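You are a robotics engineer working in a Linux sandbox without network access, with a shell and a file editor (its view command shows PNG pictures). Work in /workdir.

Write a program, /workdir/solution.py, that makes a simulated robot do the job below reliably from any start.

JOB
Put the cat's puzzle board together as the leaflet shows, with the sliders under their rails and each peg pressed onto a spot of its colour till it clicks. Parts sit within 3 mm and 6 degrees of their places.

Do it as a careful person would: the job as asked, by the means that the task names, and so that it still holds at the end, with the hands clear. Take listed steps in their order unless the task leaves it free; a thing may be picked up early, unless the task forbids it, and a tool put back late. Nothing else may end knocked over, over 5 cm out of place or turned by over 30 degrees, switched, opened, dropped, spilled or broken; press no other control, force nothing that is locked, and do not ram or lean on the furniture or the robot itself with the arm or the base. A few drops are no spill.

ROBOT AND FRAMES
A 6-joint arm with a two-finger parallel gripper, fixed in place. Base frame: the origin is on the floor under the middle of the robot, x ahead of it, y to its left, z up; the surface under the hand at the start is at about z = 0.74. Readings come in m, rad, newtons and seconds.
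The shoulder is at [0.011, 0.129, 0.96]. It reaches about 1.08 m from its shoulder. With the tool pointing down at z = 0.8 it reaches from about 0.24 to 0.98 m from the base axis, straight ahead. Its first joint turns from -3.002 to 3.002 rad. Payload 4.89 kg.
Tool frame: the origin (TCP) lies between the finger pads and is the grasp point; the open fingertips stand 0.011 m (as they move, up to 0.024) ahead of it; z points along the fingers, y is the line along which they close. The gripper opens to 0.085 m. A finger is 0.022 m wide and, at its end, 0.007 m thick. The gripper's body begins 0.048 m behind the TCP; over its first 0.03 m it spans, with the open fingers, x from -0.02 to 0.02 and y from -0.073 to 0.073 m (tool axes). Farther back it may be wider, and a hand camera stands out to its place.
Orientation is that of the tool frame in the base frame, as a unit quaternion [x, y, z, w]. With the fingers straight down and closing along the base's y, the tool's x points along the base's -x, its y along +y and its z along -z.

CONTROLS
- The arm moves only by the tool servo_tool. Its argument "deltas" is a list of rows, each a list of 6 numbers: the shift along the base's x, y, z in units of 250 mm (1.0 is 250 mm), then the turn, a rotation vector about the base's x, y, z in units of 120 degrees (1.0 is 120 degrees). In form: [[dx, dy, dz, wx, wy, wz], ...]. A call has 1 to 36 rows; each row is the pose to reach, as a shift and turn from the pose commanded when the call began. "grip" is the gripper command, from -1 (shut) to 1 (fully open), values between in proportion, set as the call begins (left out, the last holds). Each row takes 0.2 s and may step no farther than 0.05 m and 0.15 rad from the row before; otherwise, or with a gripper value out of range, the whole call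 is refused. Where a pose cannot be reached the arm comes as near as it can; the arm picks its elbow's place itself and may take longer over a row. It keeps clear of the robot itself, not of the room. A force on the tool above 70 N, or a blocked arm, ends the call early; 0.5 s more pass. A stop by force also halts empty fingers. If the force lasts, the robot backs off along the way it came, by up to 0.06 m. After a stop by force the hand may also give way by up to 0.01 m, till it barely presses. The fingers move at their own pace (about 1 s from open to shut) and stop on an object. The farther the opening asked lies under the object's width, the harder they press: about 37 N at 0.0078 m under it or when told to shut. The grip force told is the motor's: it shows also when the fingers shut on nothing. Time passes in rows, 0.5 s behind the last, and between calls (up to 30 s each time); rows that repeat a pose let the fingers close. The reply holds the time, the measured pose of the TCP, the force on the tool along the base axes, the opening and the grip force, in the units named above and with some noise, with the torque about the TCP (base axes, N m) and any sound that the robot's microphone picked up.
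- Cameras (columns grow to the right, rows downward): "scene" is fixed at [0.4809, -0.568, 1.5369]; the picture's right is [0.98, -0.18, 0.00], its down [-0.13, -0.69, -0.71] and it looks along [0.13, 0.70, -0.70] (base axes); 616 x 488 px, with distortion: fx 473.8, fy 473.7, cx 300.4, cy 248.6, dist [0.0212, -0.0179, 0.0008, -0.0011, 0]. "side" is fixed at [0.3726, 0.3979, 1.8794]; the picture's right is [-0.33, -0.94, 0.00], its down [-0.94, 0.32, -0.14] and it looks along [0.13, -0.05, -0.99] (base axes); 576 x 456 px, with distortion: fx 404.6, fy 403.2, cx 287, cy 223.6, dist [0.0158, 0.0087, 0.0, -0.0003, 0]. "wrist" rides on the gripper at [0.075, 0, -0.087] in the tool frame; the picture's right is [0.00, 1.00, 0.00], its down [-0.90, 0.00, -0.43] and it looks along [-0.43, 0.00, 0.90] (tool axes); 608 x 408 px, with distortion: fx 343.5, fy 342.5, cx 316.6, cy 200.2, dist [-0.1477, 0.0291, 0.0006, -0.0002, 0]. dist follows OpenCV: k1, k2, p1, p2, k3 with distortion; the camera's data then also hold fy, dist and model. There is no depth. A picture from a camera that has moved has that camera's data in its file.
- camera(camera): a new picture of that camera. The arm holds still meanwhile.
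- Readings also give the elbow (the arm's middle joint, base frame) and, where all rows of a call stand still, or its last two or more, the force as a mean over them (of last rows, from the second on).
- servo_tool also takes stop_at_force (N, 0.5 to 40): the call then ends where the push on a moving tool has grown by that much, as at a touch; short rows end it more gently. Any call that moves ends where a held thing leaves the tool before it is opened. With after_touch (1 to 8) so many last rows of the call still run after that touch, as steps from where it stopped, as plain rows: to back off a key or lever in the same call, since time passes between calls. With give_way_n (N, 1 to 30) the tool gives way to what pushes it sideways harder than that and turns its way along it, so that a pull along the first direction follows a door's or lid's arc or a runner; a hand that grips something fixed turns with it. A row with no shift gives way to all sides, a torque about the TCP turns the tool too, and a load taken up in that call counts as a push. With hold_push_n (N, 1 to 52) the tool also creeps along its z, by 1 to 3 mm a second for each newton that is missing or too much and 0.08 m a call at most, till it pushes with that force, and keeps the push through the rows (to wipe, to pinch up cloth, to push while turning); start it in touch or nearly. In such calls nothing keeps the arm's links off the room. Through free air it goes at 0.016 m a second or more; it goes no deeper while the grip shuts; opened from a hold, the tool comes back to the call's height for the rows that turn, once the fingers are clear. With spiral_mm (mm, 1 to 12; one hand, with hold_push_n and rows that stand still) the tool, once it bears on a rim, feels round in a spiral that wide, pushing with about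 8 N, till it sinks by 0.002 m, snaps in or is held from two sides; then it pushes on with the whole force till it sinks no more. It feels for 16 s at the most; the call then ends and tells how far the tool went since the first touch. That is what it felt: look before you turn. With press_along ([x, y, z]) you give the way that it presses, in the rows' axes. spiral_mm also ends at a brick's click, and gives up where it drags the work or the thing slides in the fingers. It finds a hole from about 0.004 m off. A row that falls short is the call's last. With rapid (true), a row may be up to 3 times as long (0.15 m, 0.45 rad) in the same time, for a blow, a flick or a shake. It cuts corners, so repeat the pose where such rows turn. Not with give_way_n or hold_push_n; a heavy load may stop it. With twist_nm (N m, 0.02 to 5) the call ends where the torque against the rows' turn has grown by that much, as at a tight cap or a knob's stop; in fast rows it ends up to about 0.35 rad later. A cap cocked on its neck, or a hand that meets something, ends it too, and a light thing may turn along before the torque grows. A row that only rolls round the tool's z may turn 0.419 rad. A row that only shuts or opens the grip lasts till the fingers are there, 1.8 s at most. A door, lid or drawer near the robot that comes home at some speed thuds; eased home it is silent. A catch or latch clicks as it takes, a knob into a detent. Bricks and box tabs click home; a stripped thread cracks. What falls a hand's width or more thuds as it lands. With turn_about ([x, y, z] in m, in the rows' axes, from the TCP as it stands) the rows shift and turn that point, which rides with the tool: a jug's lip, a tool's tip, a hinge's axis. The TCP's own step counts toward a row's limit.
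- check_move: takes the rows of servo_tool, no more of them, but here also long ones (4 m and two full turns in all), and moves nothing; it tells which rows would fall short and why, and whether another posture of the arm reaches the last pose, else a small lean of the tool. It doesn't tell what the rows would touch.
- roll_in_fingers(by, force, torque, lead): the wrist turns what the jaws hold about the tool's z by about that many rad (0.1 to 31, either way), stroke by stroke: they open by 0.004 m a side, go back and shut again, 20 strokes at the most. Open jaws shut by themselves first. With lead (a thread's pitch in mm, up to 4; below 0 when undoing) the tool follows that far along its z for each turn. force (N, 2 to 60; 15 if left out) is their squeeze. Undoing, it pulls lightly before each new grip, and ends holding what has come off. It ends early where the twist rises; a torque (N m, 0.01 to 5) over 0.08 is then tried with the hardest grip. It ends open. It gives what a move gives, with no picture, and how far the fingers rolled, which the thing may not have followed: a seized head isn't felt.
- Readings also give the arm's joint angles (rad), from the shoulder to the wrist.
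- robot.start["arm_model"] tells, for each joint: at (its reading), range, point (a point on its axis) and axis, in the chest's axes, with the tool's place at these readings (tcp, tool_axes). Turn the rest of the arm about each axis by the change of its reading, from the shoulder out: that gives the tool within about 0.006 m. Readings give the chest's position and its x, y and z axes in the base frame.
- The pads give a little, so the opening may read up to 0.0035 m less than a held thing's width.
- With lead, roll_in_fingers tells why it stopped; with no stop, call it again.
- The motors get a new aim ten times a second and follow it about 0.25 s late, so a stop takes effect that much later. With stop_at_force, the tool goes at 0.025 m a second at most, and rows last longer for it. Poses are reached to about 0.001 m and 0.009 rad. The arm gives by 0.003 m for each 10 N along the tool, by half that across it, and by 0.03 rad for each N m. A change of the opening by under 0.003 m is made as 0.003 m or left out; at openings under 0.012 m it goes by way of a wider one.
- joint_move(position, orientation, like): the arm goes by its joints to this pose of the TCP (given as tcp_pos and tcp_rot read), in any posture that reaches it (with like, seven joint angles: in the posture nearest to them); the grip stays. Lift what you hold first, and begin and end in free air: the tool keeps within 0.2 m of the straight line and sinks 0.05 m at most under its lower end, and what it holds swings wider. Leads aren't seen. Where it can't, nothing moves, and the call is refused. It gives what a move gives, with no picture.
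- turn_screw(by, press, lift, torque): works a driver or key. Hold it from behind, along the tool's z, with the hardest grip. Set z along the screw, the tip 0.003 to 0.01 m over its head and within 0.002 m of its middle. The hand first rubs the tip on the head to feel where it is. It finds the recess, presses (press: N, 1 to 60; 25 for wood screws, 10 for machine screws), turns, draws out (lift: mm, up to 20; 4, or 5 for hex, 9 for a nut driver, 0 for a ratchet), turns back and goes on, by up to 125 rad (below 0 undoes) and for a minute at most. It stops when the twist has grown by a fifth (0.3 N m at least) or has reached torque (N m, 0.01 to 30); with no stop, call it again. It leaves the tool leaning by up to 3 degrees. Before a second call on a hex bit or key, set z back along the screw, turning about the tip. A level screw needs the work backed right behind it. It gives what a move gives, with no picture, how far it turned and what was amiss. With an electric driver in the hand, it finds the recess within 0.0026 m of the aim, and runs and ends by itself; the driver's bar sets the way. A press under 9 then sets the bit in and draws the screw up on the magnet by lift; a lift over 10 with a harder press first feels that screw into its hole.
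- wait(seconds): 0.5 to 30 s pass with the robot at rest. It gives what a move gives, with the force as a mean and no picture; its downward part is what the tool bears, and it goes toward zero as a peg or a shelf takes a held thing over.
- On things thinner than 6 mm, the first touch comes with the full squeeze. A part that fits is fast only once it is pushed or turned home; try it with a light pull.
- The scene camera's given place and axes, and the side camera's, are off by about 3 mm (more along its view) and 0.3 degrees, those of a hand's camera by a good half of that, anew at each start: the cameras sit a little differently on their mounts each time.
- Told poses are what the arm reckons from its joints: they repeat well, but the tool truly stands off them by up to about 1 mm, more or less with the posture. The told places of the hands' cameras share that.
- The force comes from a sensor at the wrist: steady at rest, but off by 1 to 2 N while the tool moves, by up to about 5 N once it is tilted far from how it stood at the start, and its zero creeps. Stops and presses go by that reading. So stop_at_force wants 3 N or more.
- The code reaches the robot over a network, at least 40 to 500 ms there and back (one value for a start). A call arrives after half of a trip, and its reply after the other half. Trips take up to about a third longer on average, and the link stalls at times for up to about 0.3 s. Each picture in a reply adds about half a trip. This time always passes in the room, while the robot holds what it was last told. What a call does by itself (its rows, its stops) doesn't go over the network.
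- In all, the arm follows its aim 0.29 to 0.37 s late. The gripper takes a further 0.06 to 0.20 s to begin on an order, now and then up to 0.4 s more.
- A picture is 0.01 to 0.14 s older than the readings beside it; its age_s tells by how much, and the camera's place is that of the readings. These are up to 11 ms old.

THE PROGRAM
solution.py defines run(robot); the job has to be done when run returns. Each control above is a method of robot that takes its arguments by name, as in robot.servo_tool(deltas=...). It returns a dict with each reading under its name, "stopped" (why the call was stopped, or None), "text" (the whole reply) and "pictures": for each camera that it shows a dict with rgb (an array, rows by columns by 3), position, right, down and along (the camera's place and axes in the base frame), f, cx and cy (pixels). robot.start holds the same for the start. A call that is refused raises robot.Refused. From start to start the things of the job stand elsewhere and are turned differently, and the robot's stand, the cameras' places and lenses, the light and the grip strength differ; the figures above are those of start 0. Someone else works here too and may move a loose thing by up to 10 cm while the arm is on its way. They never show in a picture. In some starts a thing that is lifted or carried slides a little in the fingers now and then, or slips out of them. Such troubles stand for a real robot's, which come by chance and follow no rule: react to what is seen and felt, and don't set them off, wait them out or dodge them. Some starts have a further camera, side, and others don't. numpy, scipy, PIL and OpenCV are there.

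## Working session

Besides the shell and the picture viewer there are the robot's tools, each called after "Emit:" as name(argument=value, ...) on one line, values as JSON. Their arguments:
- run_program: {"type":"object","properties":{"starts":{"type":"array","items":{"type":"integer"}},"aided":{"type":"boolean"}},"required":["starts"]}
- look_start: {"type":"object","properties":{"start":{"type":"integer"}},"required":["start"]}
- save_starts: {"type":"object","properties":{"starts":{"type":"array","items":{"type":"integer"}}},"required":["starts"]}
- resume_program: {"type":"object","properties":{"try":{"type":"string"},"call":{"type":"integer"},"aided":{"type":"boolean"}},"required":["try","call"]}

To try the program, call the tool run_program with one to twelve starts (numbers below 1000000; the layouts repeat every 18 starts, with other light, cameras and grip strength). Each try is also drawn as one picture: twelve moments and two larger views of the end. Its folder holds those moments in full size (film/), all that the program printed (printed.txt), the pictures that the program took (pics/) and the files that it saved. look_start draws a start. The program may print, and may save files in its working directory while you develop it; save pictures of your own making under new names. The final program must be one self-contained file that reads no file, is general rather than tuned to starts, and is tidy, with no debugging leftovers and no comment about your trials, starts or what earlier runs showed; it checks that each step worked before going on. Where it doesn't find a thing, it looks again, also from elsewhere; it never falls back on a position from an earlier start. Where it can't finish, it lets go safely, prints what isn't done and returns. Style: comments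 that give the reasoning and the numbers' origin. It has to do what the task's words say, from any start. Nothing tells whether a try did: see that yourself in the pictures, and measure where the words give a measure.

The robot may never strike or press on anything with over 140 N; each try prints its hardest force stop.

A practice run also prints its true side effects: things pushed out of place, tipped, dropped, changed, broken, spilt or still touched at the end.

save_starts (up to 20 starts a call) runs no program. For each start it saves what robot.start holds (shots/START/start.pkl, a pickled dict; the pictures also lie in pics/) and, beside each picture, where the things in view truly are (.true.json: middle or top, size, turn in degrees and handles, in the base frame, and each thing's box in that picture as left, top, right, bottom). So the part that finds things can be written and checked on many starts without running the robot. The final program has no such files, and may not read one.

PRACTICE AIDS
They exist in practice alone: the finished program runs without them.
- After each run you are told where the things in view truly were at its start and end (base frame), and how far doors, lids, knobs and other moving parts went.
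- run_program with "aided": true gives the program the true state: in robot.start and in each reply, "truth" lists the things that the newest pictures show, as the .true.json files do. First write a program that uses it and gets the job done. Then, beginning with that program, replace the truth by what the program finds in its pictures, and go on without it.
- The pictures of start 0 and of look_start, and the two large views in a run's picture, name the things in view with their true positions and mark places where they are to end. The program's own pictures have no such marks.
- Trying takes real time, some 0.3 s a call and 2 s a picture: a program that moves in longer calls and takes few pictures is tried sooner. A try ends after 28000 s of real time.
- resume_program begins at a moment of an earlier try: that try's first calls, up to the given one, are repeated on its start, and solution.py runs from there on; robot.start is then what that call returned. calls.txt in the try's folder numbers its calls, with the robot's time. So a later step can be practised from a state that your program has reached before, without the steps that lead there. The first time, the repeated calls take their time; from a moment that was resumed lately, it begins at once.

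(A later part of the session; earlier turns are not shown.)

```bash
cd /workdir/dev; cat src/e_arm.py src/f_plan.py
```

```text
# ---------------------------------------------------------------- the arm

class Linkage:
    """The arm's kinematics, from its model in robot.start. Joints 2 to 4 are parallel, so there is
    a closed form; the posture is the one that the arm starts in, with the elbow up."""

    def __init__(self, start):
        model, real = start["arm_model"], [0, 1, 3, 4, 5, 6]  # the third of the seven readings never moves
        chest = np.array(start["chest position"], float)
        self.at, self.limits = np.array(model["at"])[real], np.array(model["range"])[real]
        self.points, self.axes = np.array(model["point"])[real] + chest, unit(np.array(model["axis"])[real])
        self.home = pose(model["tcp"] + chest, Rotation.from_matrix(np.array(model["tool_axes"]).T).as_matrix())
        links = np.diff(self.points, axis=0)
        self.upper, self.fore = np.linalg.norm(np.cross(links[1:3], self.axes[1]), axis=1)
        self.aside, self.wrist = links[:4].sum(0) @ self.axes[1], -links[4] @ self.axes[4]
        self.hand = (self.home[:3, 3] - self.points[4]) @ self.axes[5]
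        self.zero = 0
        self.zero = self.at - self.solve(self.home)[0]

    def solve(self, T):
        """For tool poses: the joint angles, the reach to spare (below 0: too far), and points along
        the middle of the forearm and the wrist."""
        def dot(a, b):
            return np.sum(a * b, -1)

        x, y, z = (T[..., :3, k] for k in range(3))
        last = T[..., :3, 3] - z * self.hand - self.points[0]
        away = np.maximum(np.hypot(last[..., 0], last[..., 1]), self.aside)
        q1 = np.arctan2(last[..., 1], last[..., 0]) - np.arcsin(self.aside / away)
        out = np.stack([np.cos(q1), np.sin(q1), 0 * q1], -1)
        side = np.cross(EZ, out)
        fifth = unit(np.cross(side, z))
        first = last + fifth * self.wrist
        r, h = dot(first, out), first[..., 2]
        q3 = np.arccos(np.clip((r * r + h * h - self.upper ** 2 - self.fore ** 2) / (2 * self.upper * self.fore), -1, 1))
        q2 = np.arctan2(r, h) - np.arctan2(self.fore * np.sin(q3), self.upper + self.fore * np.cos(q3))
        q4 = q2 + q3 + np.arctan2(-fifth[..., 2], -dot(fifth, out))
        angles = np.stack([q1, q2, q3, q4, np.arccos(dot(z, side)), np.arctan2(-dot(y, fifth), dot(x, fifth))], -1)
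        elbow = self.upper * (out * np.sin(q2)[..., None] + EZ * np.cos(q2)[..., None])
        bend = first - side * self.aside
        # Each of the wrist's housings stands out some 4 cm behind its joint.
        tubes = [(elbow, bend, 14), (bend - side * 0.04, first, 7), (first + fifth * 0.04, last, 6)]
        links = np.concatenate([np.linspace(a, b, n, axis=-2) for a, b, n in tubes], -2)
        return angles + self.zero, self.upper + self.fore - np.hypot(r, h), links + self.points[0]

    def tool(self, angles):
        T = self.home
        for axis, point, change in list(zip(self.axes, self.points, angles - self.at))[::-1]:
            T = turned(T, axis * change, point)
        return T


LINK_RADIUS = 48 * MM  # the wrist's housings, with a few mm to spare


class Arm:
    """Moves the tool to poses in the base frame and keeps the latest readings.

    pose is where the tool is. aim is the pose that the robot was last told, from which rows count;
    friction in the joints leaves the two up to a millimetre apart.
    """

    def __init__(self, robot):
        self.robot, self.linkage = robot, Linkage(robot.start)
        self.clicked = False
        self.take(robot.start, self.linkage.home, True)

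    def take(self, reading, asked, stopped):
        self.opening = reading["opening"]
        self.clicked |= any(sound in str(reading.get("heard")) for sound in ("snap", "click"))
        read = pose(reading["tcp_pos"], Rotation.from_quat(reading["tcp_rot"]).as_matrix())
        # The reading of the tool's turn is noisy, so the turn asked for stands unless they clearly differ.
        self.pose = pose(read[:3, 3], asked[:3, :3]) if np.linalg.norm(turn_between(asked, read)) < 0.02 else read
        arrived = not stopped and np.linalg.norm(read[:3, 3] - asked[:3, 3]) < 2 * MM
        self.aim = blend(asked, self.pose, 0.3) if arrived else self.pose

    def follow(self, poses, step=0.045, pause=0, opening=None, **options):
        """Goes through the poses in rows of `step` and 0.14 rad at most. Returns why it stopped early, or None."""
        rows = [self.aim]
        for T in poses:
            start = rows[-1]
            count = int(max(np.linalg.norm(T[:3, 3] - start[:3, 3]) / step, np.linalg.norm(turn_between(start, T)) / 0.14))
            rows += [blend(start, T, (k + 1) / (count + 1)) for k in range(count + 1)]
        rows += rows[-1:] * pause
        if opening is not None:
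            options["grip"] = float(np.clip(2 * opening / OPEN - 1, -1, 1))
        while len(rows) > 1:
            # A row's turn is a rotation vector from the call's first pose, which holds up to half a turn.
            start, batch = rows[0], rows[1:23]
            deltas = [np.r_[(T[:3, 3] - start[:3, 3]) / 0.25, turn_between(start, T) / (120 * DEG)].tolist() for T in batch]
            try:
                reading = self.robot.servo_tool(deltas=deltas, **options)
            except self.robot.Refused as why:
                raise Trouble(why) from why
            self.take(reading, batch[-1], reading["stopped"])
            if reading["stopped"]:
                return reading["stopped"]
            rows = rows[len(batch):]
        return None

    def move(self, T, **options):
        """Straight to a pose through free air."""
        for _ in range(2):
            stopped = self.follow([T], **options)
            if stopped:
                raise Trouble(stopped)
            if np.linalg.norm(self.pose[:3, 3] - T[:3, 3]) < 3 * MM:
                return
        raise Trouble("the arm doesn't get to its pose")

    def rise(self, height):
        self.move(self.reachable(shifted(self.aim, EZ * height)), step=0.02)

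    def feel(self, *poses, force):
        """Slowly through the poses; tells whether something was touched on the way."""
        stopped = self.follow(poses, step=5 * MM, stop_at_force=force)
        if stopped and "force" not in stopped:
            raise Trouble(stopped)
        return bool(stopped)

    def push(self, force, **options):
        """Presses straight down for two seconds, or as long as the options take."""
        return self.follow([self.aim], pause=9, hold_push_n=force, press_along=[0, 0, -1], **options)

    def set_jaws(self, opening):
        self.follow([self.aim], opening=opening)

    def reachable(self, T):
        """The pose, drawn in towards the base as far as it has to be."""
        for _ in range(3):
            lack = np.maximum(2 * MM - self.linkage.solve(T)[1], 0)
            T = shifted(T, -unit((T[..., :3, 3] - self.linkage.points[0]) * (1, 1, 0)) * lack[..., None])
        return T

    def lifted(self, T, relief, cloud, gap):
        """Poses raised till the cloud (in the tool frame) and the links pass `gap` above everything."""
        room = np.minimum(relief.headroom(apply(T, cloud), Relief.ROOMY),
                          relief.headroom(self.linkage.solve(T)[2], Relief.WIDE) - LINK_RADIUS + gap)
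        return self.reachable(shifted(T, np.maximum(gap - room, 0)[..., None] * EZ))

    def travel(self, goal, relief, cloud, gap=18 * MM, floor=0, **options):
        """Up, across and down to the goal, with the cloud's lowest point at least `floor` over the table.

        The tool goes straight, which keeps it over the table, and turns as the joints would, which
        keeps them off their limits.
        """
        ends = self.linkage.solve(np.array([self.aim, goal]))[0]
        count = int(max(np.linalg.norm(goal[:3, 3] - self.aim[:3, 3]) / 0.04, np.abs(ends[1] - ends[0]).max() / 0.13)) + 1
        way = np.array([self.linkage.tool(angles) for angles in np.linspace(*ends, 4 * count + 1)])
        way[:, :3, 3] = np.linspace(self.aim[:3, 3], goal[:3, 3], len(way))
        way[0], way[-1] = self.aim, goal
        way = self.reachable(way)
        lift = np.maximum(self.lifted(way, relief, cloud, gap)[:, 2, 3] - way[:, 2, 3],
                          TABLE + floor - apply(way, cloud)[..., 2].min(1))
        # The arm lags and cuts corners, so it rises a row early; and it doesn't dip between two obstacles.
        lift = maximum_filter1d(lift, 13)
        lift = np.minimum(np.maximum.accumulate(lift), np.maximum.accumulate(lift[::-1])[::-1])
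        way = self.reachable(shifted(way, lift[:, None] * EZ))[::4]
        if lift[0] > 2 * MM:
            self.move(way[0], step=0.03)
        stopped = self.follow(way[1:], step=0.048, **options)
        if stopped:
            raise Trouble(stopped)
        if np.linalg.norm(self.pose[:3, 3] - goal[:3, 3]) > 2 * MM:
            self.move(goal, step=0.03, pause=options.get("pause", 0))


# ---------------------------------------------------------------- grips and routes

PLAY = 10 * MM  # the jaws come over a part this much wider than it is
STEEPEST = 51 * DEG  # with the tool leaning further, the hand or the wrist comes down to the table
HOVER = 30 * MM  # the last look before a part goes down is from this high
BACK = 70 * MM  # from this far back along the tool the camera has the grip's spot in the middle of its picture


@lru_cache(None)
def hand_clouds(opening_mm):
    """Points on the fingers, close together, and on the rest of the hand, further apart."""
    pieces, _ = hand_shape(opening_mm)
    return skin(pieces[:4], 4 * MM), skin(pieces[4:], 12 * MM)


def hand_cloud(*openings):
    return np.vstack([cloud for opening in openings for cloud in hand_clouds(int(round(min(opening, OPEN) / MM)))])


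@lru_cache(None)
def grips(kind):
    """All ways to hold a part: the tool's poses in the part's frame, the widths and the costs."""
    def width_under_pads(points, grow):
        under = (abs(points[:, 0]) < 11 * MM + grow) & (points[:, 2] < grow) & (points[:, 2] > -38 * MM - grow)
        return 2 * np.abs(points[under, 1]).max(initial=0), points[under]

    found = []
    for height, closing in kind.holds:
        askew = abs(closing[2]) > 0.01
        down = -kind.rests[1][2] if askew else -EZ
        pitches = range(-50, 60, 10) if askew else range(0, 190 if kind.spins else 360, 10)
        for pitch, depth in product(pitches, (-2 * MM, 2 * MM, 6 * MM, 10 * MM)):  # of the fingertips past the axis
            z = turn(closing * pitch * DEG) @ down
            tips = pose(EZ * height * MM + z * depth, np.c_[np.cross(closing, z), closing, z])
            points = apply(inverse(tips), kind.skin)
            width, under = width_under_pads(points, 0)
            # The same feature has to be between the pads if they land 1.5 mm off.
            change = width_under_pads(points, 1.5 * MM)[0] - width_under_pads(points, -1.5 * MM)[0]
            if change > (0.5 * MM if depth < 0 else np.inf if askew else 3 * MM):
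                continue
            width = round(width / MM) * MM
            points[:, 2] += tip_lead(width)
            if not 0 < width < OPEN - 5 * MM or distance_to(hand(width + 3 * MM)[1][2:], points[::5]).min() < MM:
                continue
            touching = under[np.abs(under[:, 1]) > width / 2 - 1.2 * MM][:, [0, 2]]
            span = np.linalg.norm(np.ptp(touching, axis=0))
            # A long line of contact keeps the part from swinging, and so does a hold near its middle.
            cost = 0.6 * max(0, 1 - span / (20 * MM)) + (0.1 * MM / depth if depth > 0 else 0.6)
            cost += 3 * abs(height * MM - kind.middle[2])
            cost += askew * (1 + abs(closing[2] * closing[1]) * (3 - depth / (5 * MM)))
            tool = shifted(tips, -z * tip_lead(width))
            found += [(tool @ pose(axes=turn(EZ * roll)), width, cost) for roll in (0, np.pi)]
    return tuple(np.array(column) for column in zip(*found))


Move = namedtuple("Move", "cost grip width start end last")  # start and end are the part's poses
REGRIP = 2.0  # the cost of setting a part down on the way, against that of an awkward grip


class Planner:
    """Finds a chain of grips and rests on the table that gets a part to its place."""

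    def __init__(self, linkage, world, part, choice=None):
        self.linkage, self.world, self.kind, self.part = linkage, world, part.kind, part
        self.relief = Relief(world, without=part)
        self.grips, self.widths, self.own_costs = choice or grips(part.kind)

    def tool_costs(self, tools, widths, slant):
        """How awkward each tool pose is, with the jaws round a thing that wide; infinite if it can't be done.
        `slant` is how far (rad) the line between the jaws may be from level."""
        costs = np.full(len(tools), np.inf)
        level = np.flatnonzero((-tools[:, 2, 2] > np.cos(STEEPEST)) & (abs(tools[:, 2, 1]) < slant))
        angles, spare, links = self.linkage.solve(tools[level])
        limits = self.linkage.limits
        fine = (spare > 3 * MM) & np.all((angles > limits[:, 0] + 0.12) & (angles < limits[:, 1] - 0.12), 1)
        fine &= self.relief.headroom(links, Relief.WIDE) > LINK_RADIUS
        costs[level[fine]] = (0.6 * np.arccos(np.minimum(-tools[level, 2, 2], 1)) ** 2 + 4 * abs(tools[level, 2, 1]) +
                              0.04 * abs(angles[:, 5]) + 0.5 * np.maximum(1 - spare / 0.03, 0) ** 2)[fine]
        for width in np.unique(widths):
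            shut, wide = (hand_clouds(int(round(min(w, OPEN) / MM))) for w in (width, width + PLAY))
            fingers = np.vstack([shut[0], wide[0]])
            rows = np.flatnonzero(np.isfinite(costs) & (widths == width))
            for cloud, margin, gap, penalty in ((fingers, Relief.TIGHT, 1.2 * MM, np.inf), (wide[1], Relief.ROOMY, 4 * MM, np.inf),
                                                (fingers, Relief.ROOMY, 1.2 * MM, 0.4)):
                costs[rows[self.relief.headroom(apply(tools[rows], cloud), margin) < gap]] += penalty
                rows = rows[np.isfinite(costs[rows])]
        return costs

    def options(self, T, usable=True, shifts=(np.zeros(3),), slant=0.06):
        """Per grip the least cost of holding the part at pose T, or at one that looks the same, and that pose.
        The cost is the worst over the shifts that the part goes through there."""
        alike = T @ self.kind.alike
        tools = (alike[:, None] @ self.grips)
        usable = np.broadcast_to(usable, tools.shape[:2])
        costs = np.full(usable.shape, np.inf)
        widths = np.broadcast_to(self.widths, usable.shape)[usable]
        costs[usable] = np.max([self.tool_costs(shifted(tools[usable], by), widths, slant) for by in shifts], 0)
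        return costs.min(0), alike[costs.argmin(0)]

    def free_spots(self, towards):
        """Spots on the table with room all round, well within reach, best first."""
        free = self.world.table & (self.relief.maps[Relief.TIGHT][2::4, 2::4] == 0)
        room = cv2.distanceTransform(free.astype(np.uint8), cv2.DIST_L2, 5) * CELL
        detour = sum(np.linalg.norm(FLOOR - point, axis=2) for point in (self.part.middle, towards))
        score = np.minimum(room, 0.09) - 0.05 * detour - 0.3 * np.maximum(FROM_BASE - 0.78, 0)
        score[(room < self.kind.radius + 15 * MM) | (FROM_BASE > 0.92)] = -np.inf
        for _ in range(4):
            if np.isfinite(score.max()):
                spot = FLOOR.reshape(-1, 3)[score.argmax()]
                yield spot
                score[np.linalg.norm(FLOOR - spot, axis=2) < 0.1] = -np.inf

    def move_to_table(self, here, froms, towards, there=None):
        """The best move to a free spot, or None. `here` and `there` are the grips' costs where the
        part is now and, if it is to go on, at its place."""
        kind = self.kind
        slanted = [turn(EY * 40 * DEG), turn(EX * 40 * DEG)][:kind.squat * (2 - kind.spins)]
        all_axes = [axes for rest in kind.rests for axes in kind.headings(rest, 45)]
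        steady, upright = len(all_axes), len(kind.headings(kind.rests[0], 45))
        all_axes += [axes for rest in slanted for axes in kind.headings(rest, 45)]
        for spot in self.free_spots(towards):
            costs, poses = (np.array(column) for column in zip(*[self.options(kind.lying(axes, spot)) for axes in all_axes]))
            onward = 0.3 * (np.arange(len(costs)) >= upright)  # the cost from each rest to the end
            if there is not None:
                holding = there
                for _ in range(4):
                    onward = REGRIP + (costs + self.own_costs + holding).min(1)
                    onward[steady:] = onward[:upright].min() + 1
                    holding = np.minimum(there, (costs + onward[:, None]).min(0))
            total = here + costs + onward[:, None]
            rest, k = np.unravel_index(total.argmin(), total.shape)
            if np.isfinite(total[rest, k]):
                return Move(total[rest, k], self.grips[k], self.widths[k], froms[k], poses[rest, k], False)
        return None

    def clearing_move(self):
        """A move that gets the part out of the way, or None."""
        here, froms = self.options(self.part.pose, slant=0.5)
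        return self.move_to_table(here + self.own_costs, froms, self.part.middle) if np.isfinite(here).any() else None

    def first_move(self, place):
        """The first move of the cheapest route to a place, or None."""
        goal, way = self.world.board @ place.pose, self.world.board[:3, :3] @ place.way
        shifts = (0 * way, way, way + EZ * HOVER)
        if self.world.in_track(self.part):
            shifts = (0 * way, self.part.pose[:3, 3] - goal[:3, 3])
        # Parts go in from straight above; the tool may lean a little to reach the far side.
        there, tos = self.options(goal, -self.grips[:, 2, 2] > np.cos(21 * DEG), shifts)
        there = there + 3 * (1 + self.grips[:, 2, 2]) ** 0.5
        if self.world.in_track(self.part):
            k = np.argmin(there + self.own_costs)
            start = min(self.part.pose @ self.kind.alike, key=lambda T: np.linalg.norm(turn_between(T, tos[k])))
            return Move(there[k], self.grips[k], self.widths[k], start, tos[k], True) if np.isfinite(there[k]) else None
        here, froms = self.options(self.part.pose, slant=0.5)
        here = here + self.own_costs
        k = np.argmin(here + there)
        moves = [Move(here[k] + there[k], self.grips[k], self.widths[k], froms[k], tos[k], True)]
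        if moves[0].cost > REGRIP and np.isfinite(here).any():
            moves.append(self.move_to_table(here, froms, goal[:3, 3], there))
        return min((move for move in moves if move and np.isfinite(move.cost)), key=lambda move: move.cost, default=None)
```

```bash
cd /workdir/dev; cat src/g_job.py; cat tr.py lib.py
```

```text
# ---------------------------------------------------------------- the job

DOWN = np.diag([-1.0, 1, -1])  # fingers straight down, camera on the robot's side
OVERHEAD = TABLE + 0.34  # the tool's height for surveys: above the leaflet and anything else on a table
OVER_PARTS = 0.1  # the empty hand travels this high, so it clears even an upright that someone has moved
SETBACKS = 10  # allowed for each place before the job is given up
IN_HAND = np.array([1 * MM, 0.5 * MM, 4 * MM, 1 * DEG, 3 * DEG, 3 * DEG])


class Job:
    def __init__(self, robot):
        self.robot, self.arm, self.world, self.camera = robot, Arm(robot), World(), Camera()
        self.hold = None  # the held part's pose in the tool frame
        self.empty = 0  # at a smaller opening than this the jaws have lost it
        self.doubt = None  # where something has gone wrong and needs a second look

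    # ------------------------------------------------------------ looking

    def cloud(self):
        """Points on all that moves with the tool; empty jaws open fully on the way, to clear the camera's view."""
        held = self.world.held
        if held:
            return np.vstack([hand_cloud(self.arm.opening), apply(self.hold, held.kind.skin[::3])])
        return hand_cloud(self.arm.opening, OPEN)

    def picture_from(self, goal, relief):
        """Travels to a pose, or to as near above it as there is room for, and takes a picture."""
        arm, held, cloud = self.arm, self.world.held, self.cloud()
        # A part is carried low, since it may slip out.
        options = {} if held else {"opening": OPEN, "floor": OVER_PARTS}
        arm.travel(arm.lifted(arm.reachable(goal), relief, cloud, 15 * MM), relief, cloud, pause=1, **options)
        return self.picture()

    def picture(self):
        arm = self.arm
        view = View(self.robot.camera(camera="wrist")["pictures"]["wrist"], self.camera, arm.opening)
        arm.pose = pose(arm.pose[:3, 3], view.tool[:3, :3])
        arm.aim = turned(arm.aim, 0.3 * turn_between(arm.aim, arm.pose), arm.aim[:3, 3])
        if self.world.held:
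            self.world.held.pose = view.tool @ self.hold
        return view

    def overview(self, middle):
        """Six pictures from overhead that cover the table round a point."""
        self.arm.rise(max(OVERHEAD - self.arm.pose[2, 3], 0))
        side, nothing = np.sign(self.arm.pose[1, 3] - middle[1]) or 1, Relief(World())
        return [self.picture_from(pose((middle[0] + dx, middle[1] + side * dy, OVERHEAD), DOWN), nothing)
                for dx, dy in ((-0.17, 0.33), (-0.17, 0), (-0.17, -0.33), (0.03, -0.33), (0.03, 0), (0.03, 0.33))]

    def look_round(self, point, distance=0.32, rolls=(-85, 0, 85)):
        """Pictures of a point from several sides: the camera swings round as the tool rolls."""
        relief = Relief(self.world)
        goals = [pose(point - axes @ (LENS + distance * LENS_AXES[:, 2]), axes)
                 for axes in (turn(EZ * roll * DEG) @ DOWN for roll in rolls)]
        last_joint = self.arm.linkage.solve(np.array([self.arm.aim, goals[0], goals[-1]]))[0][:, 5]
        order = 1 if abs(last_joint[1] - last_joint[0]) < abs(last_joint[2] - last_joint[0]) else -1
        return [self.picture_from(goal, relief) for goal in goals[::order]]

    def survey(self):
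        """Finds the board, the table and the parts, and calibrates the hand camera on the board."""
        fixed = [View(picture, Camera()) for name, picture in self.robot.start["pictures"].items() if name != "wrist"]
        guess = find_board(fixed)
        middles = [np.array([0.75, y]) for y in (0, 0.4, -0.4)]  # three sweeps cover all that the arm reaches
        for middle in middles if guess is None else [guess[:3, 3]] + middles:
            self.camera.mount = np.eye(4)
            world = self.world = World()
            views = self.overview(middle)
            world.board = find_board(views)
            if world.board is None:
                continue
            world.map_table(views)
            close = self.look_round(world.board[:3, 3])
            rough = fit_board(world.board, close, [], reaches=(12, 8, 5))[0]
            world.board = calibrate(self.camera, rough, views + close)
            note("survey", "", world.board, fit_board(world.board, close, [])[1], *self.camera.mount[:3, 3] / MM)
            if fit_board(world.board, close, [])[1] > 0.7:
                world.search(views + close)
                return
        raise Trouble("the board is nowhere to be seen")

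    def look_again(self):
        """After a setback: looks round where it happened, and further afield for what is still missing."""
        arm, world = self.arm, self.world
        if world.held and arm.opening < self.empty:
            world.parts.remove(world.held)
            world.held = None
        arm.rise(np.clip(TABLE + 0.2 - arm.pose[2, 3], 0, 0.1))
        for point in self.doubt, world.board[:3, 3], None:
            views = self.overview(world.board[:3, 3]) if point is None else self.look_round(np.r_[point[:2], TABLE])
            try:
                self.review(views)
            except Trouble:
                continue
            if not world.missing():
                break
        self.doubt = None

    def review(self, views):
        """Updates everything that the views show, the parts on the board too."""
        world = self.world
        world.track_board(views)
        # A part that fell at the last moment may have dropped into its place.
        for place in world.open_places()[:1]:
            if place.kind in world.missing():
                world.parts.append(Part(place.kind, world.board @ place.pose, place))
                world.confirm(world.parts[-1], views)
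        for part in [part for part in world.parts if part.place]:
            world.recheck(part, [view for view in views if view.pixel_size(part.middle) < 1.2 * MM])
        world.update(views)

    # ------------------------------------------------------------ taking and setting down

    def pick(self, part, move):
        arm, world = self.arm, self.world
        part.pose = move.start
        tool = part.pose @ move.grip
        world.update([self.picture_from(shifted(tool, -BACK * tool[:3, 2]), Relief(world))])
        if part not in world.parts or np.linalg.norm(part.pose[:3, 3] - move.start[:3, 3]) > 8 * MM:
            raise Trouble(f"the {part.kind.name} is no longer where it was")
        note("pick", part.kind.name, part.pose @ move.grip, tool)
        tool, opening = part.pose @ move.grip, min(move.width + PLAY, OPEN)
        if Relief(world, without=part).headroom(apply(tool, hand_cloud(opening)), Relief.TIGHT) < -MM:
            raise Trouble(f"something is in the way of the {part.kind.name}")
        arm.set_jaws(opening)
        relief, cloud = Relief(world), hand_cloud(opening)
        arm.travel(arm.lifted(shifted(tool, EZ * 5 * MM), relief, cloud, 6 * MM), relief, cloud, gap=6 * MM)
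        if arm.feel(tool, force=7) and arm.pose[2, 3] > tool[2, 3] + 2.5 * MM:
            raise Trouble(f"the fingers met something on the way to the {part.kind.name}")
        # The cup's thin wall gets about half of the full squeeze.
        asked = move.width - 4 * MM if part.kind is CUP else 0
        self.empty = max(asked + MM, 0.6 * move.width - 3 * MM)
        arm.set_jaws(asked)
        if not self.empty < arm.opening < move.width + 3 * MM:
            arm.set_jaws(opening)
            raise Trouble(f"the jaws didn't get the {part.kind.name}")
        world.held, self.hold = part, inverse(arm.pose) @ part.pose
        self.hold[1, 3] = inverse(move.grip)[1, 3]  # the jaws draw the part into their middle

    def carry(self, T):
        """Brings the held part over pose T and looks at it and at what is below."""
        arm, world, part = self.arm, self.world, self.world.held
        view = self.picture_from(shifted(T @ inverse(self.hold), EZ * HOVER), Relief(world))
        if arm.opening < self.empty:
            raise Trouble(f"the {part.kind.name} has slipped out")
        seen, agreement = fit_part(part.kind, part.pose, [view], [], IN_HAND, axes=view.tool[:3, :3])
        note("in hand", part.kind.name, inverse(view.tool) @ seen, self.hold, agreement)
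        world.update([view])

    def let_go(self):
        arm, world = self.arm, self.world
        world.held.pose, world.held = arm.pose @ self.hold, None
        arm.set_jaws(min(arm.opening + PLAY + 2 * MM, OPEN))
        arm.rise(25 * MM)

    def set_down(self, T):
        arm, part = self.arm, self.world.held
        self.carry(T)
        if Relief(self.world).headroom(apply(T, part.kind.skin), Relief.TIGHT) < -2 * MM:
            raise Trouble("the free spot has been taken")
        touched = arm.feel(shifted(T @ inverse(self.hold), -EZ * 5 * MM), force=5)
        note("down", touched, arm.pose, T @ inverse(self.hold))
        self.let_go()
        part.pose = T
        if part.kind.squat and T[2, 2] > 0.7:
            part.pose = part.kind.lying(turn(swing_to(T[:3, 2], EZ)) @ T[:3, :3], np.r_[part.middle[:2], TABLE])

    def put_aside(self):
        """Sets the held part down, so that it can be looked at and taken afresh."""
        part = self.world.held
        planner = Planner(self.arm.linkage, self.world, part, (inverse(self.hold)[None], np.array([self.arm.opening]), 0))
        move = planner.move_to_table(0, [part.pose], part.middle)
        if move is None:
            raise Trouble(f"there is no room to set the {part.kind.name} down")
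        self.set_down(move.end)

    # ------------------------------------------------------------ putting in

    def tool_for(self, seat, offset):
        """The tool's pose that has the held part this far from its seat, both given in the board's frame."""
        return self.world.board @ shifted(seat, offset) @ inverse(self.hold)

    def slide_in(self, place, seat):
        arm, world, part = self.arm, self.world, self.world.held
        if not world.in_track(part):
            self.carry(world.board @ shifted(seat, place.way))
            if not arm.feel(self.tool_for(seat, place.way - EZ * 5 * MM), force=4):
                raise Trouble("the slider doesn't come down on the board")
        # It bears on the board now, which tells how it really sits in the jaws.
        offset = apply(inverse(world.board), (arm.pose @ self.hold)[:3, 3]) - seat[:3, 3]
        note("touch", offset / MM)
        self.hold = inverse(arm.pose) @ shifted(arm.pose @ self.hold, -EZ * offset[2])
        # It goes in half way up the 1.5 mm of play that it has under the rails.
        float_ = EZ * 0.7 * MM
        arm.follow([self.tool_for(seat, offset * EX + float_)])
        jammed = arm.feel(self.tool_for(seat, float_), force=6)
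        note("slid", jammed, arm.pose, self.tool_for(seat, float_))
        self.let_go()

    def sink_in(self, place, seat):
        arm, world, part = self.arm, self.world, self.world.held
        self.carry(world.board @ shifted(seat, place.way))
        home = self.tool_for(seat, 0 * EZ)
        arm.clicked = False
        arm.move(self.tool_for(seat, place.way + EZ * 14 * MM))
        if not arm.feel(shifted(home, -EZ * 10 * MM), force=6):
            raise Trouble(f"the {part.kind.name} meets nothing at its place")
        note("touch", "", arm.pose, home)
        first = arm.pose[2, 3]
        if part.kind in PEGS or first > home[2, 3] + 2.5 * MM:
            outcome = arm.push(15 if part.kind in PEGS else 10, spiral_mm=3) or ""
            note("pushed", "", arm.pose, home)
            if arm.opening < self.empty:
                raise Trouble(f"the {part.kind.name} has slipped out")
            if part.kind in PEGS:
                found = arm.clicked or "sank" in outcome
            else:
                found = arm.pose[2, 3] < home[2, 3] + max(place.way[2] - 8 * MM, 3.5 * MM) or first - arm.pose[2, 3] > 0.6 * place.way[2]
            if not found:
                raise Trouble(f"the {part.kind.name} doesn't find its way in")
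        if part.kind in PEGS and not arm.clicked:
            arm.feel(shifted(arm.aim, EZ * (home[2, 3] - arm.aim[2, 3] - 12 * MM)), force=40)
            note("pressed", arm.clicked, arm.pose, home)
            arm.follow([shifted(arm.aim, EZ * 0.5 * MM)])
        self.let_go()
        if part.kind in PEGS and not arm.clicked:
            self.press(world.board @ seat, part.kind.height)

    def press(self, T, height):
        """Presses on a peg's head with the shut fingers, which can't slide down it as the open ones do."""
        arm = self.arm
        axes = arm.aim[:3, :3]
        tool = pose(apply(T, EZ * height) - axes[:, 2] * tip_lead(0), axes)
        arm.move(shifted(tool, EZ * 25 * MM))
        arm.set_jaws(0)
        arm.feel(shifted(tool, -EZ * 5 * MM), force=6)
        note("head", "", arm.pose, tool)
        arm.push(52)
        note("head pressed", arm.clicked, arm.pose, tool)
        arm.rise(25 * MM)

    # ------------------------------------------------------------ the steps in their order

    def choose(self, place):
        """The part to take next and its move. If others box it in, one of those has to go first."""
        world, linkage = self.world, self.arm.linkage
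        loose = [part for part in world.parts if not part.place]
        wanted = sorted((part for part in loose if part.kind is place.kind),
                        key=lambda part: np.linalg.norm(part.middle - self.arm.pose[:3, 3]) - world.on_board(part.middle))
        for part in wanted:
            move = Planner(linkage, world, part).first_move(place)
            if move:
                return part, move
        for part in wanted:
            for other in sorted(loose, key=lambda other: np.linalg.norm(other.middle - part.middle))[1:]:
                move = np.linalg.norm(other.middle - part.middle) < 0.15 and Planner(linkage, world, other).clearing_move()
                if move and not world.in_track(other):
                    return other, move
        raise Trouble(f"no {place.kind.name} can be " + ("got at" if wanted else "found"))

    def advance(self, place):
        """Makes one move towards filling a place."""
        world = self.world
        part, move = self.choose(place)
        note("move", part.kind.name, move)
        seat = inverse(world.board) @ move.end
        self.pick(part, move)
        if not move.last:
            self.set_down(move.end)
            return
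        (self.slide_in if part.kind in SLIDERS else self.sink_in)(place, seat)
        views = self.look_round(part.middle, 0.19, (-50, 50))
        part.place = place
        world.track_board(views)
        world.confirm(part, views)
        if not part.place:
            raise Trouble(f"the {part.kind.name} doesn't sit in its place")

    def work(self):
        self.survey()
        world, setbacks = self.world, Counter()
        if world.missing():
            self.doubt = world.board[:3, 3]
        for _ in range(8 * len(PLACES)):  # a part takes one to three moves if nothing goes wrong
            place = next(iter(world.open_places()), None)
            try:
                if self.doubt is not None:
                    self.look_again()
                elif world.held:
                    self.put_aside()
                elif place:
                    self.advance(place)
                else:
                    self.review(self.look_round(world.board[:3, 3], 0.3))
                    if not world.open_places():
                        return
            except Trouble as why:
                print("Setback:", why)
                self.doubt = self.arm.pose[:3, 3]
                setbacks[place] += 1
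                if setbacks[place] > SETBACKS:
                    raise

    def leave(self):
        """Ends with the jaws empty and the hand well above everything."""
        arm = self.arm
        if self.world.held:
            try:
                self.put_aside()
            except Trouble:
                arm.feel(shifted(arm.aim, EZ * (TABLE - arm.aim[2, 3])), force=5)
                arm.set_jaws(min(arm.opening + PLAY, OPEN))
        arm.rise(max(OVERHEAD - arm.pose[2, 3], 0))


def run(robot):
    job = Job(robot)
    for stage in job.work, job.leave:
        try:
            stage()
        except Trouble as why:
            print("Stopped:", why)
    left = [place.kind.name for place in job.world.open_places()]
    print("Not put in: " + ", ".join(left) if left else "The puzzle is put together.")
import sys,re,os,glob
d=glob.glob(f'/workdir/runs/{sys.argv[1]}')[0];a,b=int(sys.argv[2]),int(sys.argv[3]);n=0
f=d+'/trace.txt' if os.path.exists(d+'/trace.txt') else d+'/printed.txt'
for l in open(f).read().splitlines():
    m=re.match(r'  (\d+) ',l)
    if m: n=int(m[1])
    if a<=n<=b and l.strip() and '# share' not in l:
        l=re.sub(r'mean force: \[.*?\]','',l);l=re.sub(r'; the commanded pose.*','',l);l=l.replace('the force on the tool changed by as much as was asked','FORCE').replace('it sank and bears again, or is held from two sides','SANK').replace('stopped in row','row').replace('the tool went since the first touch','went').replace("'stop_at_force'",'saf').replace("'",'')
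        l=re.sub(r'\s+',' ',l)
        if len(sys.argv)>4 and (not re.search(sys.argv[4],l)): continue
        print(l[:220] if m or len(sys.argv)<=4 else f'({n}) '+l[:200])
import glob,pickle,time,sys
_src=''.join(open(f).read() for f in sorted(glob.glob('/workdir/dev/src/*.py')))+'\nVERBOSE=[0]\n'+open('/workdir/dev/debug.py').read().split('def _same')[0].replace('r = lambda ms','if not VERBOSE[0]: return\n    r = lambda ms')
open('/workdir/dev/_all.py','w').write(_src.replace('def print(','def _unused('))
sys.path.insert(0,'/workdir/dev')
from _all import *
np.set_printoptions(precision=3,suppress=True,linewidth=200)
PAL=np.array([(0,0,0),(90,130,110),(230,210,170),(120,60,40),(255,255,255),(130,130,140),(25,25,25),(200,90,60),(255,0,0),(255,255,0),(0,60,255),(0,255,255),(255,140,0),(0,220,0),(170,0,255)],np.uint8)
def loadp(run): return pickle.load(open(f'/workdir/runs/{run}/pics.pkl','rb'))
def mkviews(P):
    cams={k:Camera() for k in('scene','side','wrist')}
    return cams,[View(c,cams[c['cam']],c['opening'] if c['cam']=='wrist' else None) for c in P]
def grid(ims,n,name='/workdir/dev/v/p.png',s=1):
    h=max(i.shape[0] for i in ims);w=max(i.shape[1] for i in ims)
    ims=[np.pad(i.astype(np.uint8),((0,h-i.shape[0]),(0,w-i.shape[1]),(0,0))) for i in ims]
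    while len(ims)%n: ims.append(ims[0]*0)
    im=np.vstack([np.hstack(ims[k:k+n]) for k in range(0,len(ims),n)])
    cv2.imwrite(name,cv2.resize(im,None,fx=s,fy=s,interpolation=cv2.INTER_AREA if s<1 else cv2.INTER_CUBIC)[:,:,::-1])
def draw(im,v,pieces,col=(255,0,255)):
    m=v.paint(pieces).astype(np.uint8);im[(cv2.dilate(m,np.ones((3,3),np.uint8))-m)>0]=col
import json,os
from PIL import Image
class Run:
    def __init__(s,name):
        s.dir=f'/workdir/runs/{name}';s.log={e['n']:e for e in pickle.load(open(s.dir+'/log.pkl','rb'))};s.cam=Camera()
        fs=sorted((f for f in glob.glob(s.dir+'/pics/*.json') if not f.split('/')[-1].startswith('000_') and 'true' not in f),key=lambda f:int(f.split('/')[-1].split('_')[0]))
        assert len(fs)==len(s.log),(len(fs),len(s.log))
        s.files=dict(zip(sorted(s.log),[f[:-5] for f in fs]))
        for n in sorted(s.log)[:3]: s.view(n)
    def pic(s,n):
        f=s.files[n];c=json.load(open(f+'.json'));c['rgb']=np.array(Image.open(f+'.png').convert('RGB'));return c
    def view(s,n):
        e=s.log[n];s.cam.mount=e['mount'];c=s.pic(n);v=View(c,s.cam,e['opening']);v.raw=c['rgb'];return v
    def world(s,n):
        e=s.log[n];w=World();w.board,w.leaflet=e['board'],e['leaflet']
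        for i,T,pl in e['parts']:
            p=Part(KINDS[i],T);p.place=None if pl is None else PLACES[pl];w.parts.append(p)
        if os.path.exists(s.dir+'/maps.pkl'): w.table,w.tall=[np.unpackbits(m)[:w.table.size].reshape(w.table.shape)>0 for m in pickle.load(open(s.dir+'/maps.pkl','rb'))]
        if e.get('held_i') is not None: w.held=w.parts[e['held_i']]
        return w
def show_edges(v,kind,T,reach=5,s=2,box=None,solids=()):
    im=cv2.resize(v.raw,None,fx=s,fy=s,interpolation=cv2.INTER_CUBIC)
    pts,nr,out=part_edges(v,kind,solids,T,reach);px=v.project(pts)
    for p,n,o in zip(px,nr,out):
        cv2.circle(im,tuple(np.int32((p+.5)*s)),1,(255,0,255) if np.isfinite(o) else (255,0,0),-1)
        if np.isfinite(o) and abs(o)>1.3: cv2.circle(im,tuple(np.int32((p+n*o+.5)*s)),1,(255,255,255),-1)
    return im if box is None else im[box[1]*s:box[3]*s,box[0]*s:box[2]*s]
```

```bash
cd /workdir/dev; ls ../runs | tail -14; python tr.py 008_start11 178 222
```

```text
006_start6
006_start7
006_start9
007_start17
008_start0
008_start1
008_start11
008_start14
008_start15
008_start3
008_start4
008_start7
008_start8
008_start9
 178 t=318.5 rows 21 p=[ 754.2 -218.3 795.4] F=[1.2, -6.2, -0.5] o=21.6/37.1 
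 179 picture
 # TRUE held teal peg d=[ -71.7 -235.6 -37.1] in tool [-162.7 -130.2 -136.3] tilt 100 for 0
 # in hand teal peg d=[ 0.6 0.6 -1.1] r=[-1.1 2.3 -1.3] 0.63
 # board d=[-0.4 -0.9 0. ] r=[0. 0. 0.2] 1.0 143.0
 # new cup at [ 583.7 -121.4 763. ] tilt 90 0.2 0.93 1.0
 # new cup at [ 583.4 -253.8 763. ] tilt 90 0.52 0.99 0.0
 # new cup at [582.9 -61.6 763. ] tilt 90 0.37 1.0 0.0
 180 t=321.4 rows 8 {saf: 5} p=[ 754.2 -218.2 766.7] F=[1.1, -6.6, 0.7] o=21.6/37.0 row 8: FORCE
 # down True d=[-0.3 0.7 1.4] r=[-0. -0. 0.]
 181 t=322.7 rows 1 {grip: -0.21} p=[ 754.3 -218.1 766.7] F=[1.4, -6.3, 0.0] o=33.6/0.0 
 182 t=323.8 rows 2 p=[ 754.5 -218.3 791.4] F=[1.5, -6.0, -0.5] o=33.6/0.0 
== teal peg t=323.8 call 182 cost 0.3 w 22 tilt 0>0 last True at [ 750. -202. 740.]
 183 t=325.6 rows 3 p=[ 754.4 -218.3 863.4] F=[1.9, -6.4, -0.5] o=33.6/0.1 
 184 t=329.3 rows 15 {grip: 1.0} p=[ 750.1 -202.6 876.1] F=[0.1, 0.2, 0.0] o=85.1/0.0 
 185 t=330.6 rows 3 p=[ 750.2 -203.1 842.3] F=[-0.2, 0.1, 0.3] o=85.1/0.2 
 186 picture
 # board d=[0.5 0.9 0. ] r=[ 0. 0. -0.1] 1.0 107.0
 # new cover at [926. -42.6 765.3] tilt 130 0.0 0.91 0.0
 # pick teal peg d=[ 0.7 1.5 -0. ] r=[0. 0. 0.]
 187 t=332.7 rows 1 {grip: -0.25} p=[ 749.4 -202.1 842.4] F=[-0.2, 0.3, 0.2] o=32.5/0.0 
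 188 t=334.1 rows 2 p=[ 751.2 -200.2 799.8] F=[0.2, 0.4, 0.4] o=32.5/0.2 
 189 t=336.0 rows 6 {saf: 7} p=[ 751.3 -200.3 772.6] F=[0.0, 0.3, 0.2] o=32.5/0.0 
 190 t=337.5 rows 1 {grip: -1.0} p=[ 751.3 -200.3 772.8] F=[-0.1, 0.1, 0.4] o=21.6/36.8 
 191 t=338.5 rows 1 p=[ 751. -200.3 790.7] F=[0.0, 0.4, -0.1] o=21.6/37.0 
 192 t=341.0 rows 9 p=[842.5 77.2 837.4] F=[-0.1, 0.0, 0.0] o=21.6/37.3 
 193 picture
 # TRUE held teal peg d=[-164.1 -514.2 -71.6] in tool [ 166.6 -513.4 71.6] tilt 100 for 0
 # in hand teal peg d=[-1.2 0.5 0.9] r=[-0.2 0.1 0. ] 0.88
 # board d=[-0.3 0.3 0. ] r=[0. 0. 0.] 1.0 241.0
 194 t=342.2 rows 1 p=[842.8 76.8 819.8] F=[-0.4, -0.3, 0.9] o=21.6/36.9 
 195 t=343.8 rows 7 {saf: 6} p=[842.8 76. 806.1] F=[-0.4, 0.0, 0.6] o=21.6/37.0 row 5: FORCE
 # touch d=[ 0. -1.1 9.3] r=[ 0. 0. -0.]
 196 t=354.6 rows 10 {hold_push_n: 15, spiral_mm: 3} p=[845.9 75.6 800.4] F=[-0.5, 0.8, 1.6] o=21.6/36.8 | went: [0.0031, -0.0006, -0.0044] | row 10: SANK
 # pushed d=[ 3.1 -1.5 3.6] r=[ 0. 0. -0.]
 197 t=356.1 rows 4 {saf: 40} p=[846.6 75.6 797.4] F=[-6.7, 1.1, 25.8] o=21.6/36.6 
 # pressed False d=[ 3.8 -1.5 0.6] r=[ 0. 0. -0.]
 198 t=357.1 rows 1 p=[846.7 75.6 797.4] F=[-6.4, 1.2, 25.8] o=21.6/36.3 
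 199 t=359.2 rows 1 {grip: -0.21} p=[846.6 75.6 797.3] F=[-0.2, 0.5, 0.4] o=33.3/0.0 
 200 t=360.3 rows 2 p=[846.1 75.6 809.6] F=[-0.1, 0.2, 0.0] o=33.3/0.1 
 201 t=361.2 rows 1 p=[846.3 75.6 822.1] F=[-0.1, 0.4, 0.1] o=33.3/0.1 
 202 t=362.1 rows 1 p=[843.2 76.7 847.3] F=[-0.1, 0.3, -0.1] o=33.3/0.0 
 203 t=363.6 rows 1 {grip: -1.0} p=[843.3 76.6 847.1] F=[0.0, 0.0, -0.1] o=0.0/27.3 
 204 t=365.5 rows 6 {saf: 6} p=[842.7 76.8 827.1] F=[-0.2, 0.5, 0.6] o=0.0/26.7 row 6: FORCE
 # head d=[ 0.4 -0.3 4.9] r=[0. 0. 0.]
 205 t=368.2 rows 10 {hold_push_n: 52} p=[843.1 77. 821.6] F=[-9.5, 2.2, 51.6] o=0.0/26.7 | heard: snap
 # head pressed True d=[ 0.8 -0.1 -0.6] r=[0. 0. 0.]
 206 t=369.4 rows 2 p=[842.7 77.1 821.9] F=[-1.2, 0.6, 6.9] o=0.0/26.5 
 207 t=370.5 rows 2 p=[842.3 77.2 843.4] F=[0.0, 0.3, 0.0] o=0.0/27.0 
Setback: the arm doesnt get to its pose
 208 t=372.2 rows 5 p=[842.1 77.2 940.4] F=[0.1, 0.4, -0.1] o=0.0/26.9 
 209 t=375.8 rows 14 {grip: 1.0} p=[837.4 13.8 942.5] F=[-0.3, 0.8, 0.1] o=85.1/0.0 
 210 picture
 211 t=379.3 rows 13 {grip: 1.0} p=[779.6 77.2 941.9] F=[0.3, 0.3, 0.1] o=85.1/0.0 
 212 picture
 213 t=383.0 rows 14 {grip: 1.0} p=[837.3 140.1 942.5] F=[-0.1, 0.3, 0.2] o=85.1/0.1 
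 214 picture
 # board d=[ 1.4 -0.7 0. ] r=[ 0. 0. -0.1] 0.96 945.0
 # judge teal peg d=[-0. -0.2 0.8] r=[-0.9 0.7 -0. ] 1.0 0.83
 # judge stop pin d=[-0.5 1.4 -0.3] r=[ 2.5 1.3 -0. ] 0.73 0.56
 # judge blue slider d=[-0.7 0.1 1. ] r=[ 0.6 -1.8 -0.2] 0.97 1.48
 # judge yellow slider d=[-0.5 0.1 0.9] r=[0.9 1.4 0.4] 0.81 0.95
 # judge red slider d=[-0.9 -1.3 2. ] r=[-0.3 -3.3 -0.2] 0.9 2.85
 # board d=[0. 0. 0.] r=[ 0. 0. -0.] 0.96 923.0
== teal peg t=383.0 call 214 cost 0.3 w 22 tilt 0>0 last True at [844. 76. 765.]
 215 t=387.7 rows 14 {grip: 1.0} p=[844. 76.2 866.6] F=[0.1, 0.5, 0.5] o=85.1/0.2 
 216 picture
 # board d=[0.2 0.2 0. ] r=[0. 0. 0.] 1.0 290.0
 # pick teal peg d=[ 0.1 0.3 -0. ] r=[-0. -0. 0.]
 217 t=389.6 rows 1 {grip: -0.25} p=[843.7 76. 866.6] F=[0.1, 0.7, 0.2] o=31.9/0.1 
 218 t=390.8 rows 2 p=[843.1 76.2 823.8] F=[0.3, 0.1, 0.7] o=31.9/0.1 
 219 t=392.7 rows 6 {saf: 7} p=[843.5 76.4 796.9] F=[0.2, 0.6, 0.5] o=31.9/0.0 
 220 t=394.0 rows 1 {grip: -1.0} p=[843.6 75.5 797.1] F=[-0.3, -1.9, 0.6] o=22.1/36.9 
 221 t=395.1 rows 1 p=[844. 76.6 823.1] F=[0.2, 0.6, -9.2] o=22.1/36.8 
 222 t=396.2 rows 2 p=[844.1 76.7 861.9] F=[0.2, 0.1, -9.7] o=22.1/36.8 
```

```bash
cd /workdir/dev; python tr.py 008_start4 62 112
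```

```text
 62 t=154.2 rows 3 {grip: 1.0} p=[727.9 -78.9 889.6] F=[-0.2, 0.1, 0.3] o=85.2/0.0 
 63 t=155.7 rows 2 p=[727.9 -79.2 861.8] F=[-0.6, -0.4, 0.9] o=85.2/0.0 
 64 picture
 65 t=160.8 rows 15 {grip: 1.0} p=[727.8 -89.1 861.8] F=[-0.3, 0.2, 0.5] o=85.2/0.2 
 66 picture
 # board d=[-0.1 -0. 0. ] r=[0. 0. 0.1] 1.0 447.0
 # judge yellow slider d=[-0.8 -0.7 -1. ] r=[ 0.5 -0.6 0.1] 0.88 1.55
== blue slider t=160.8 call 66 cost 0.3 w 19 tilt 0>0 last True at [ 689. -428. 740.]
 67 t=168.6 rows 22 {grip: 1.0} p=[ 688.8 -428.8 851.3] F=[-0.5, -0.1, 0.6] o=85.2/0.2 
 68 t=170.0 rows 1 {grip: 1.0} p=[ 688.8 -428.5 851.3] F=[-0.7, 0.0, 0.7] o=85.2/0.1 
 69 t=171.5 rows 2 p=[ 688.9 -428.5 847.1] F=[-0.5, 0.0, 0.6] o=85.2/0.1 
 70 picture
 # board d=[0. 0. 0.] r=[0. 0. 0.] 0.0 0.0
 # pick blue slider d=[-0.4 -0.4 -0. ] r=[0. 0. 0.1]
 71 t=174.6 rows 1 {grip: -0.32} p=[ 688.9 -428.5 847.2] F=[-0.5, -0.5, 0.3] o=29.3/0.1 
 72 t=176.2 rows 2 p=[ 689. -428.7 795.8] F=[-0.2, 0.0, 0.9] o=29.3/0.0 
 73 t=178.2 rows 4 {saf: 7} p=[ 689.3 -428.5 778.1] F=[-0.3, -0.1, 0.6] o=29.3/0.1 
 74 t=180.1 rows 1 {grip: -1.0} p=[ 689.3 -428.4 778.1] F=[-0.3, 0.0, 1.1] o=17.9/37.6 
 75 t=181.7 rows 2 p=[ 688.8 -428.3 817.1] F=[-0.6, -0.3, 0.4] o=17.9/37.7 
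 76 t=186.7 rows 19 p=[ 590.8 -101. 839. ] F=[-0.4, -0.2, 0.1] o=17.9/38.3 
 77 t=188.3 rows 2 p=[ 590.8 -100.9 831.9] F=[-0.4, -0.1, 0.7] o=17.9/37.8 
 78 picture
 # TRUE held blue slider d=[-0.7 -0.1 0.4] in tool [ 0.7 0.2 -0.4] tilt 0 for 0
 # in hand blue slider d=[-0.2 0. 0.4] r=[-0.3 -0.3 0.3] 1.0
 # board d=[-0. 0. 0.] r=[ 0. 0. -0.] 1.0 253.0
 79 t=191.8 rows 7 {saf: 4} p=[ 590.5 -100.4 801.8] F=[-0.6, -0.1, 1.4] o=17.9/38.1 row 7: FORCE
 # touch [92.4 -0.1 -0.3]
 80 t=193.2 rows 1 p=[ 590.5 -100.4 802.8] F=[-0.8, 0.3, 0.7] o=17.9/38.6 
 81 t=198.2 rows 19 {saf: 6} p=[682.7 -89.3 802.3] F=[-0.5, -0.2, 0.8] o=17.9/38.1 
 # slid False d=[ 0.5 0.1 -0.2] r=[0. 0. 0.]
 82 t=199.9 rows 1 {grip: -0.3} p=[682.7 -89.3 802.3] F=[-0.5, -0.4, 0.4] o=30.4/0.0 
 83 t=201.5 rows 2 p=[682.6 -89.2 827.1] F=[-0.8, 0.2, 0.7] o=30.4/0.0 
 84 t=203.1 rows 2 p=[682.2 -89.4 863.9] F=[-0.7, -0.1, 0.9] o=30.4/0.1 
 85 t=205.3 rows 5 {grip: 1.0} p=[678.5 -94.7 876.4] F=[-0.8, 0.1, 0.8] o=85.2/0.0 
 86 t=206.9 rows 2 p=[678.4 -95. 862. ] F=[-0.4, -0.2, 0.9] o=85.2/0.0 
 87 picture
 88 t=211.8 rows 15 {grip: 1.0} p=[678. -84.2 862.2] F=[-0.5, -0.4, 0.7] o=85.2/0.1 
 89 picture
 # board d=[ 0.1 -0.1 0. ] r=[0. 0. 0.] 0.99 539.0
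 # judge blue slider d=[-0.2 1.8 4.2] r=[-0.5 -7.5 0.2] 0.72 4.91
Setback: the blue slider doesnt sit in its place
 90 t=214.6 rows 4 p=[678. -84.1 939.7] F=[-0.9, 0.0, 0.3] o=85.2/0.0 
 91 t=217.2 rows 7 {grip: 1.0} p=[672.4 -22.2 941.7] F=[-0.5, -0.5, 0.9] o=85.2/0.2 
 92 picture
 93 t=222.0 rows 14 {grip: 1.0} p=[615. -84.2 941.8] F=[-0.5, 0.1, 0.5] o=85.2/0.0 
 94 picture
 95 t=226.7 rows 13 {grip: 1.0} p=[ 672.4 -147.4 942.4] F=[-0.8, 0.0, 1.1] o=85.2/0.0 
 96 picture
 # board d=[ 0.1 -0.2 0. ] r=[0. 0. 0.] 0.99 860.0
 # judge yellow slider d=[-0.7 -0.2 -0.9] r=[-0.8 3.4 1. ] 1.0 0.93
 # judge red slider d=[-1.4 0.4 -0.8] r=[-1.4 -2.4 -1.2] 0.87 2.21
 # board d=[ 0. -0. 0.] r=[ 0. 0. -0.] 0.99 859.0
 # new cup at [ 431.2 -109.4 763. ] tilt 90 0.28 0.96 1.0
 # new cup at [ 429.9 -212.1 763. ] tilt 90 0.45 1.0 0.0
 # new cup at [ 910.3 -256.9 763. ] tilt 90 0.38 1.0 0.0
 # new cup at [428.5 6.7 763. ] tilt 90 0.35 0.92 1.0
 # new cup at [453.6 75. 763. ] tilt 90 0.0 0.34 0.0
== blue slider t=226.7 call 96 cost 0.4 w 19 tilt 8>0 last True at [682. -85. 768.]
 97 t=233.0 rows 13 {grip: 1.0} p=[696.1 -83.7 874.9] F=[-0.8, -0.1, 1.3] o=85.2/0.1 
 98 picture
 # board d=[-0.2 0.3 0. ] r=[ 0. 0. -0.] 0.97 199.0
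 # pick blue slider d=[-0.1 0.2 0. ] r=[-0. -0. -0.6]
 99 t=236.1 rows 1 {grip: -0.32} p=[696.1 -83.8 875. ] F=[-0.7, -0.3, 1.2] o=29.6/0.1 
 100 t=237.7 rows 2 p=[686.7 -84.6 824.4] F=[-0.6, -0.5, 1.1] o=29.6/0.1 
 101 t=239.6 rows 4 {saf: 7} p=[687. -84.6 805.3] F=[-0.3, -0.1, 0.8] o=29.6/0.1 
 102 t=241.4 rows 1 {grip: -1.0} p=[687.1 -86.8 805.9] F=[0.0, -6.2, 1.1] o=17.9/37.9 
 103 t=242.8 rows 1 p=[686.3 -85. 833.2] F=[-0.2, -1.4, -7.5] o=18.5/37.3 
 104 t=245.1 rows 4 p=[591.4 -99.4 845.9] F=[-0.3, 0.6, -6.6] o=18.5/38.2 
 105 t=246.7 rows 2 p=[590.9 -99.9 833.3] F=[-0.6, 2.7, -4.1] o=17.9/37.9 
 106 picture
 # TRUE held blue slider d=[-2.9 0.9 -7.1] in tool [2.7 1.2 7.1] tilt 9 for 0
 # in hand blue slider d=[-0.2 2. 10.2] r=[-0.1 0.5 -0.3] 0.46
 # board d=[-2.2 3.9 0. ] r=[0. 0. 1.7] 0.05 227.0
Setback: the board is no longer where it was
 107 t=249.1 rows 5 p=[ 591.2 -100.4 892.2] F=[-0.5, 0.2, 0.3] o=0.0/30.9 row 4: the held thing left the tool
Setback: row 4: the held thing left the tool
 108 t=250.9 rows 3 p=[ 590.9 -100.4 940.1] F=[-0.8, -0.1, 0.5] o=0.0/30.6 
 109 t=254.7 rows 13 {grip: 1.0} p=[ 585.7 -163.5 942.3] F=[-0.8, 0.0, 0.8] o=85.2/0.0 
 110 picture
 111 t=259.3 rows 13 {grip: 1.0} p=[ 528.4 -100.1 941.8] F=[-0.3, -0.2, 0.5] o=85.2/0.0 
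 112 picture
```

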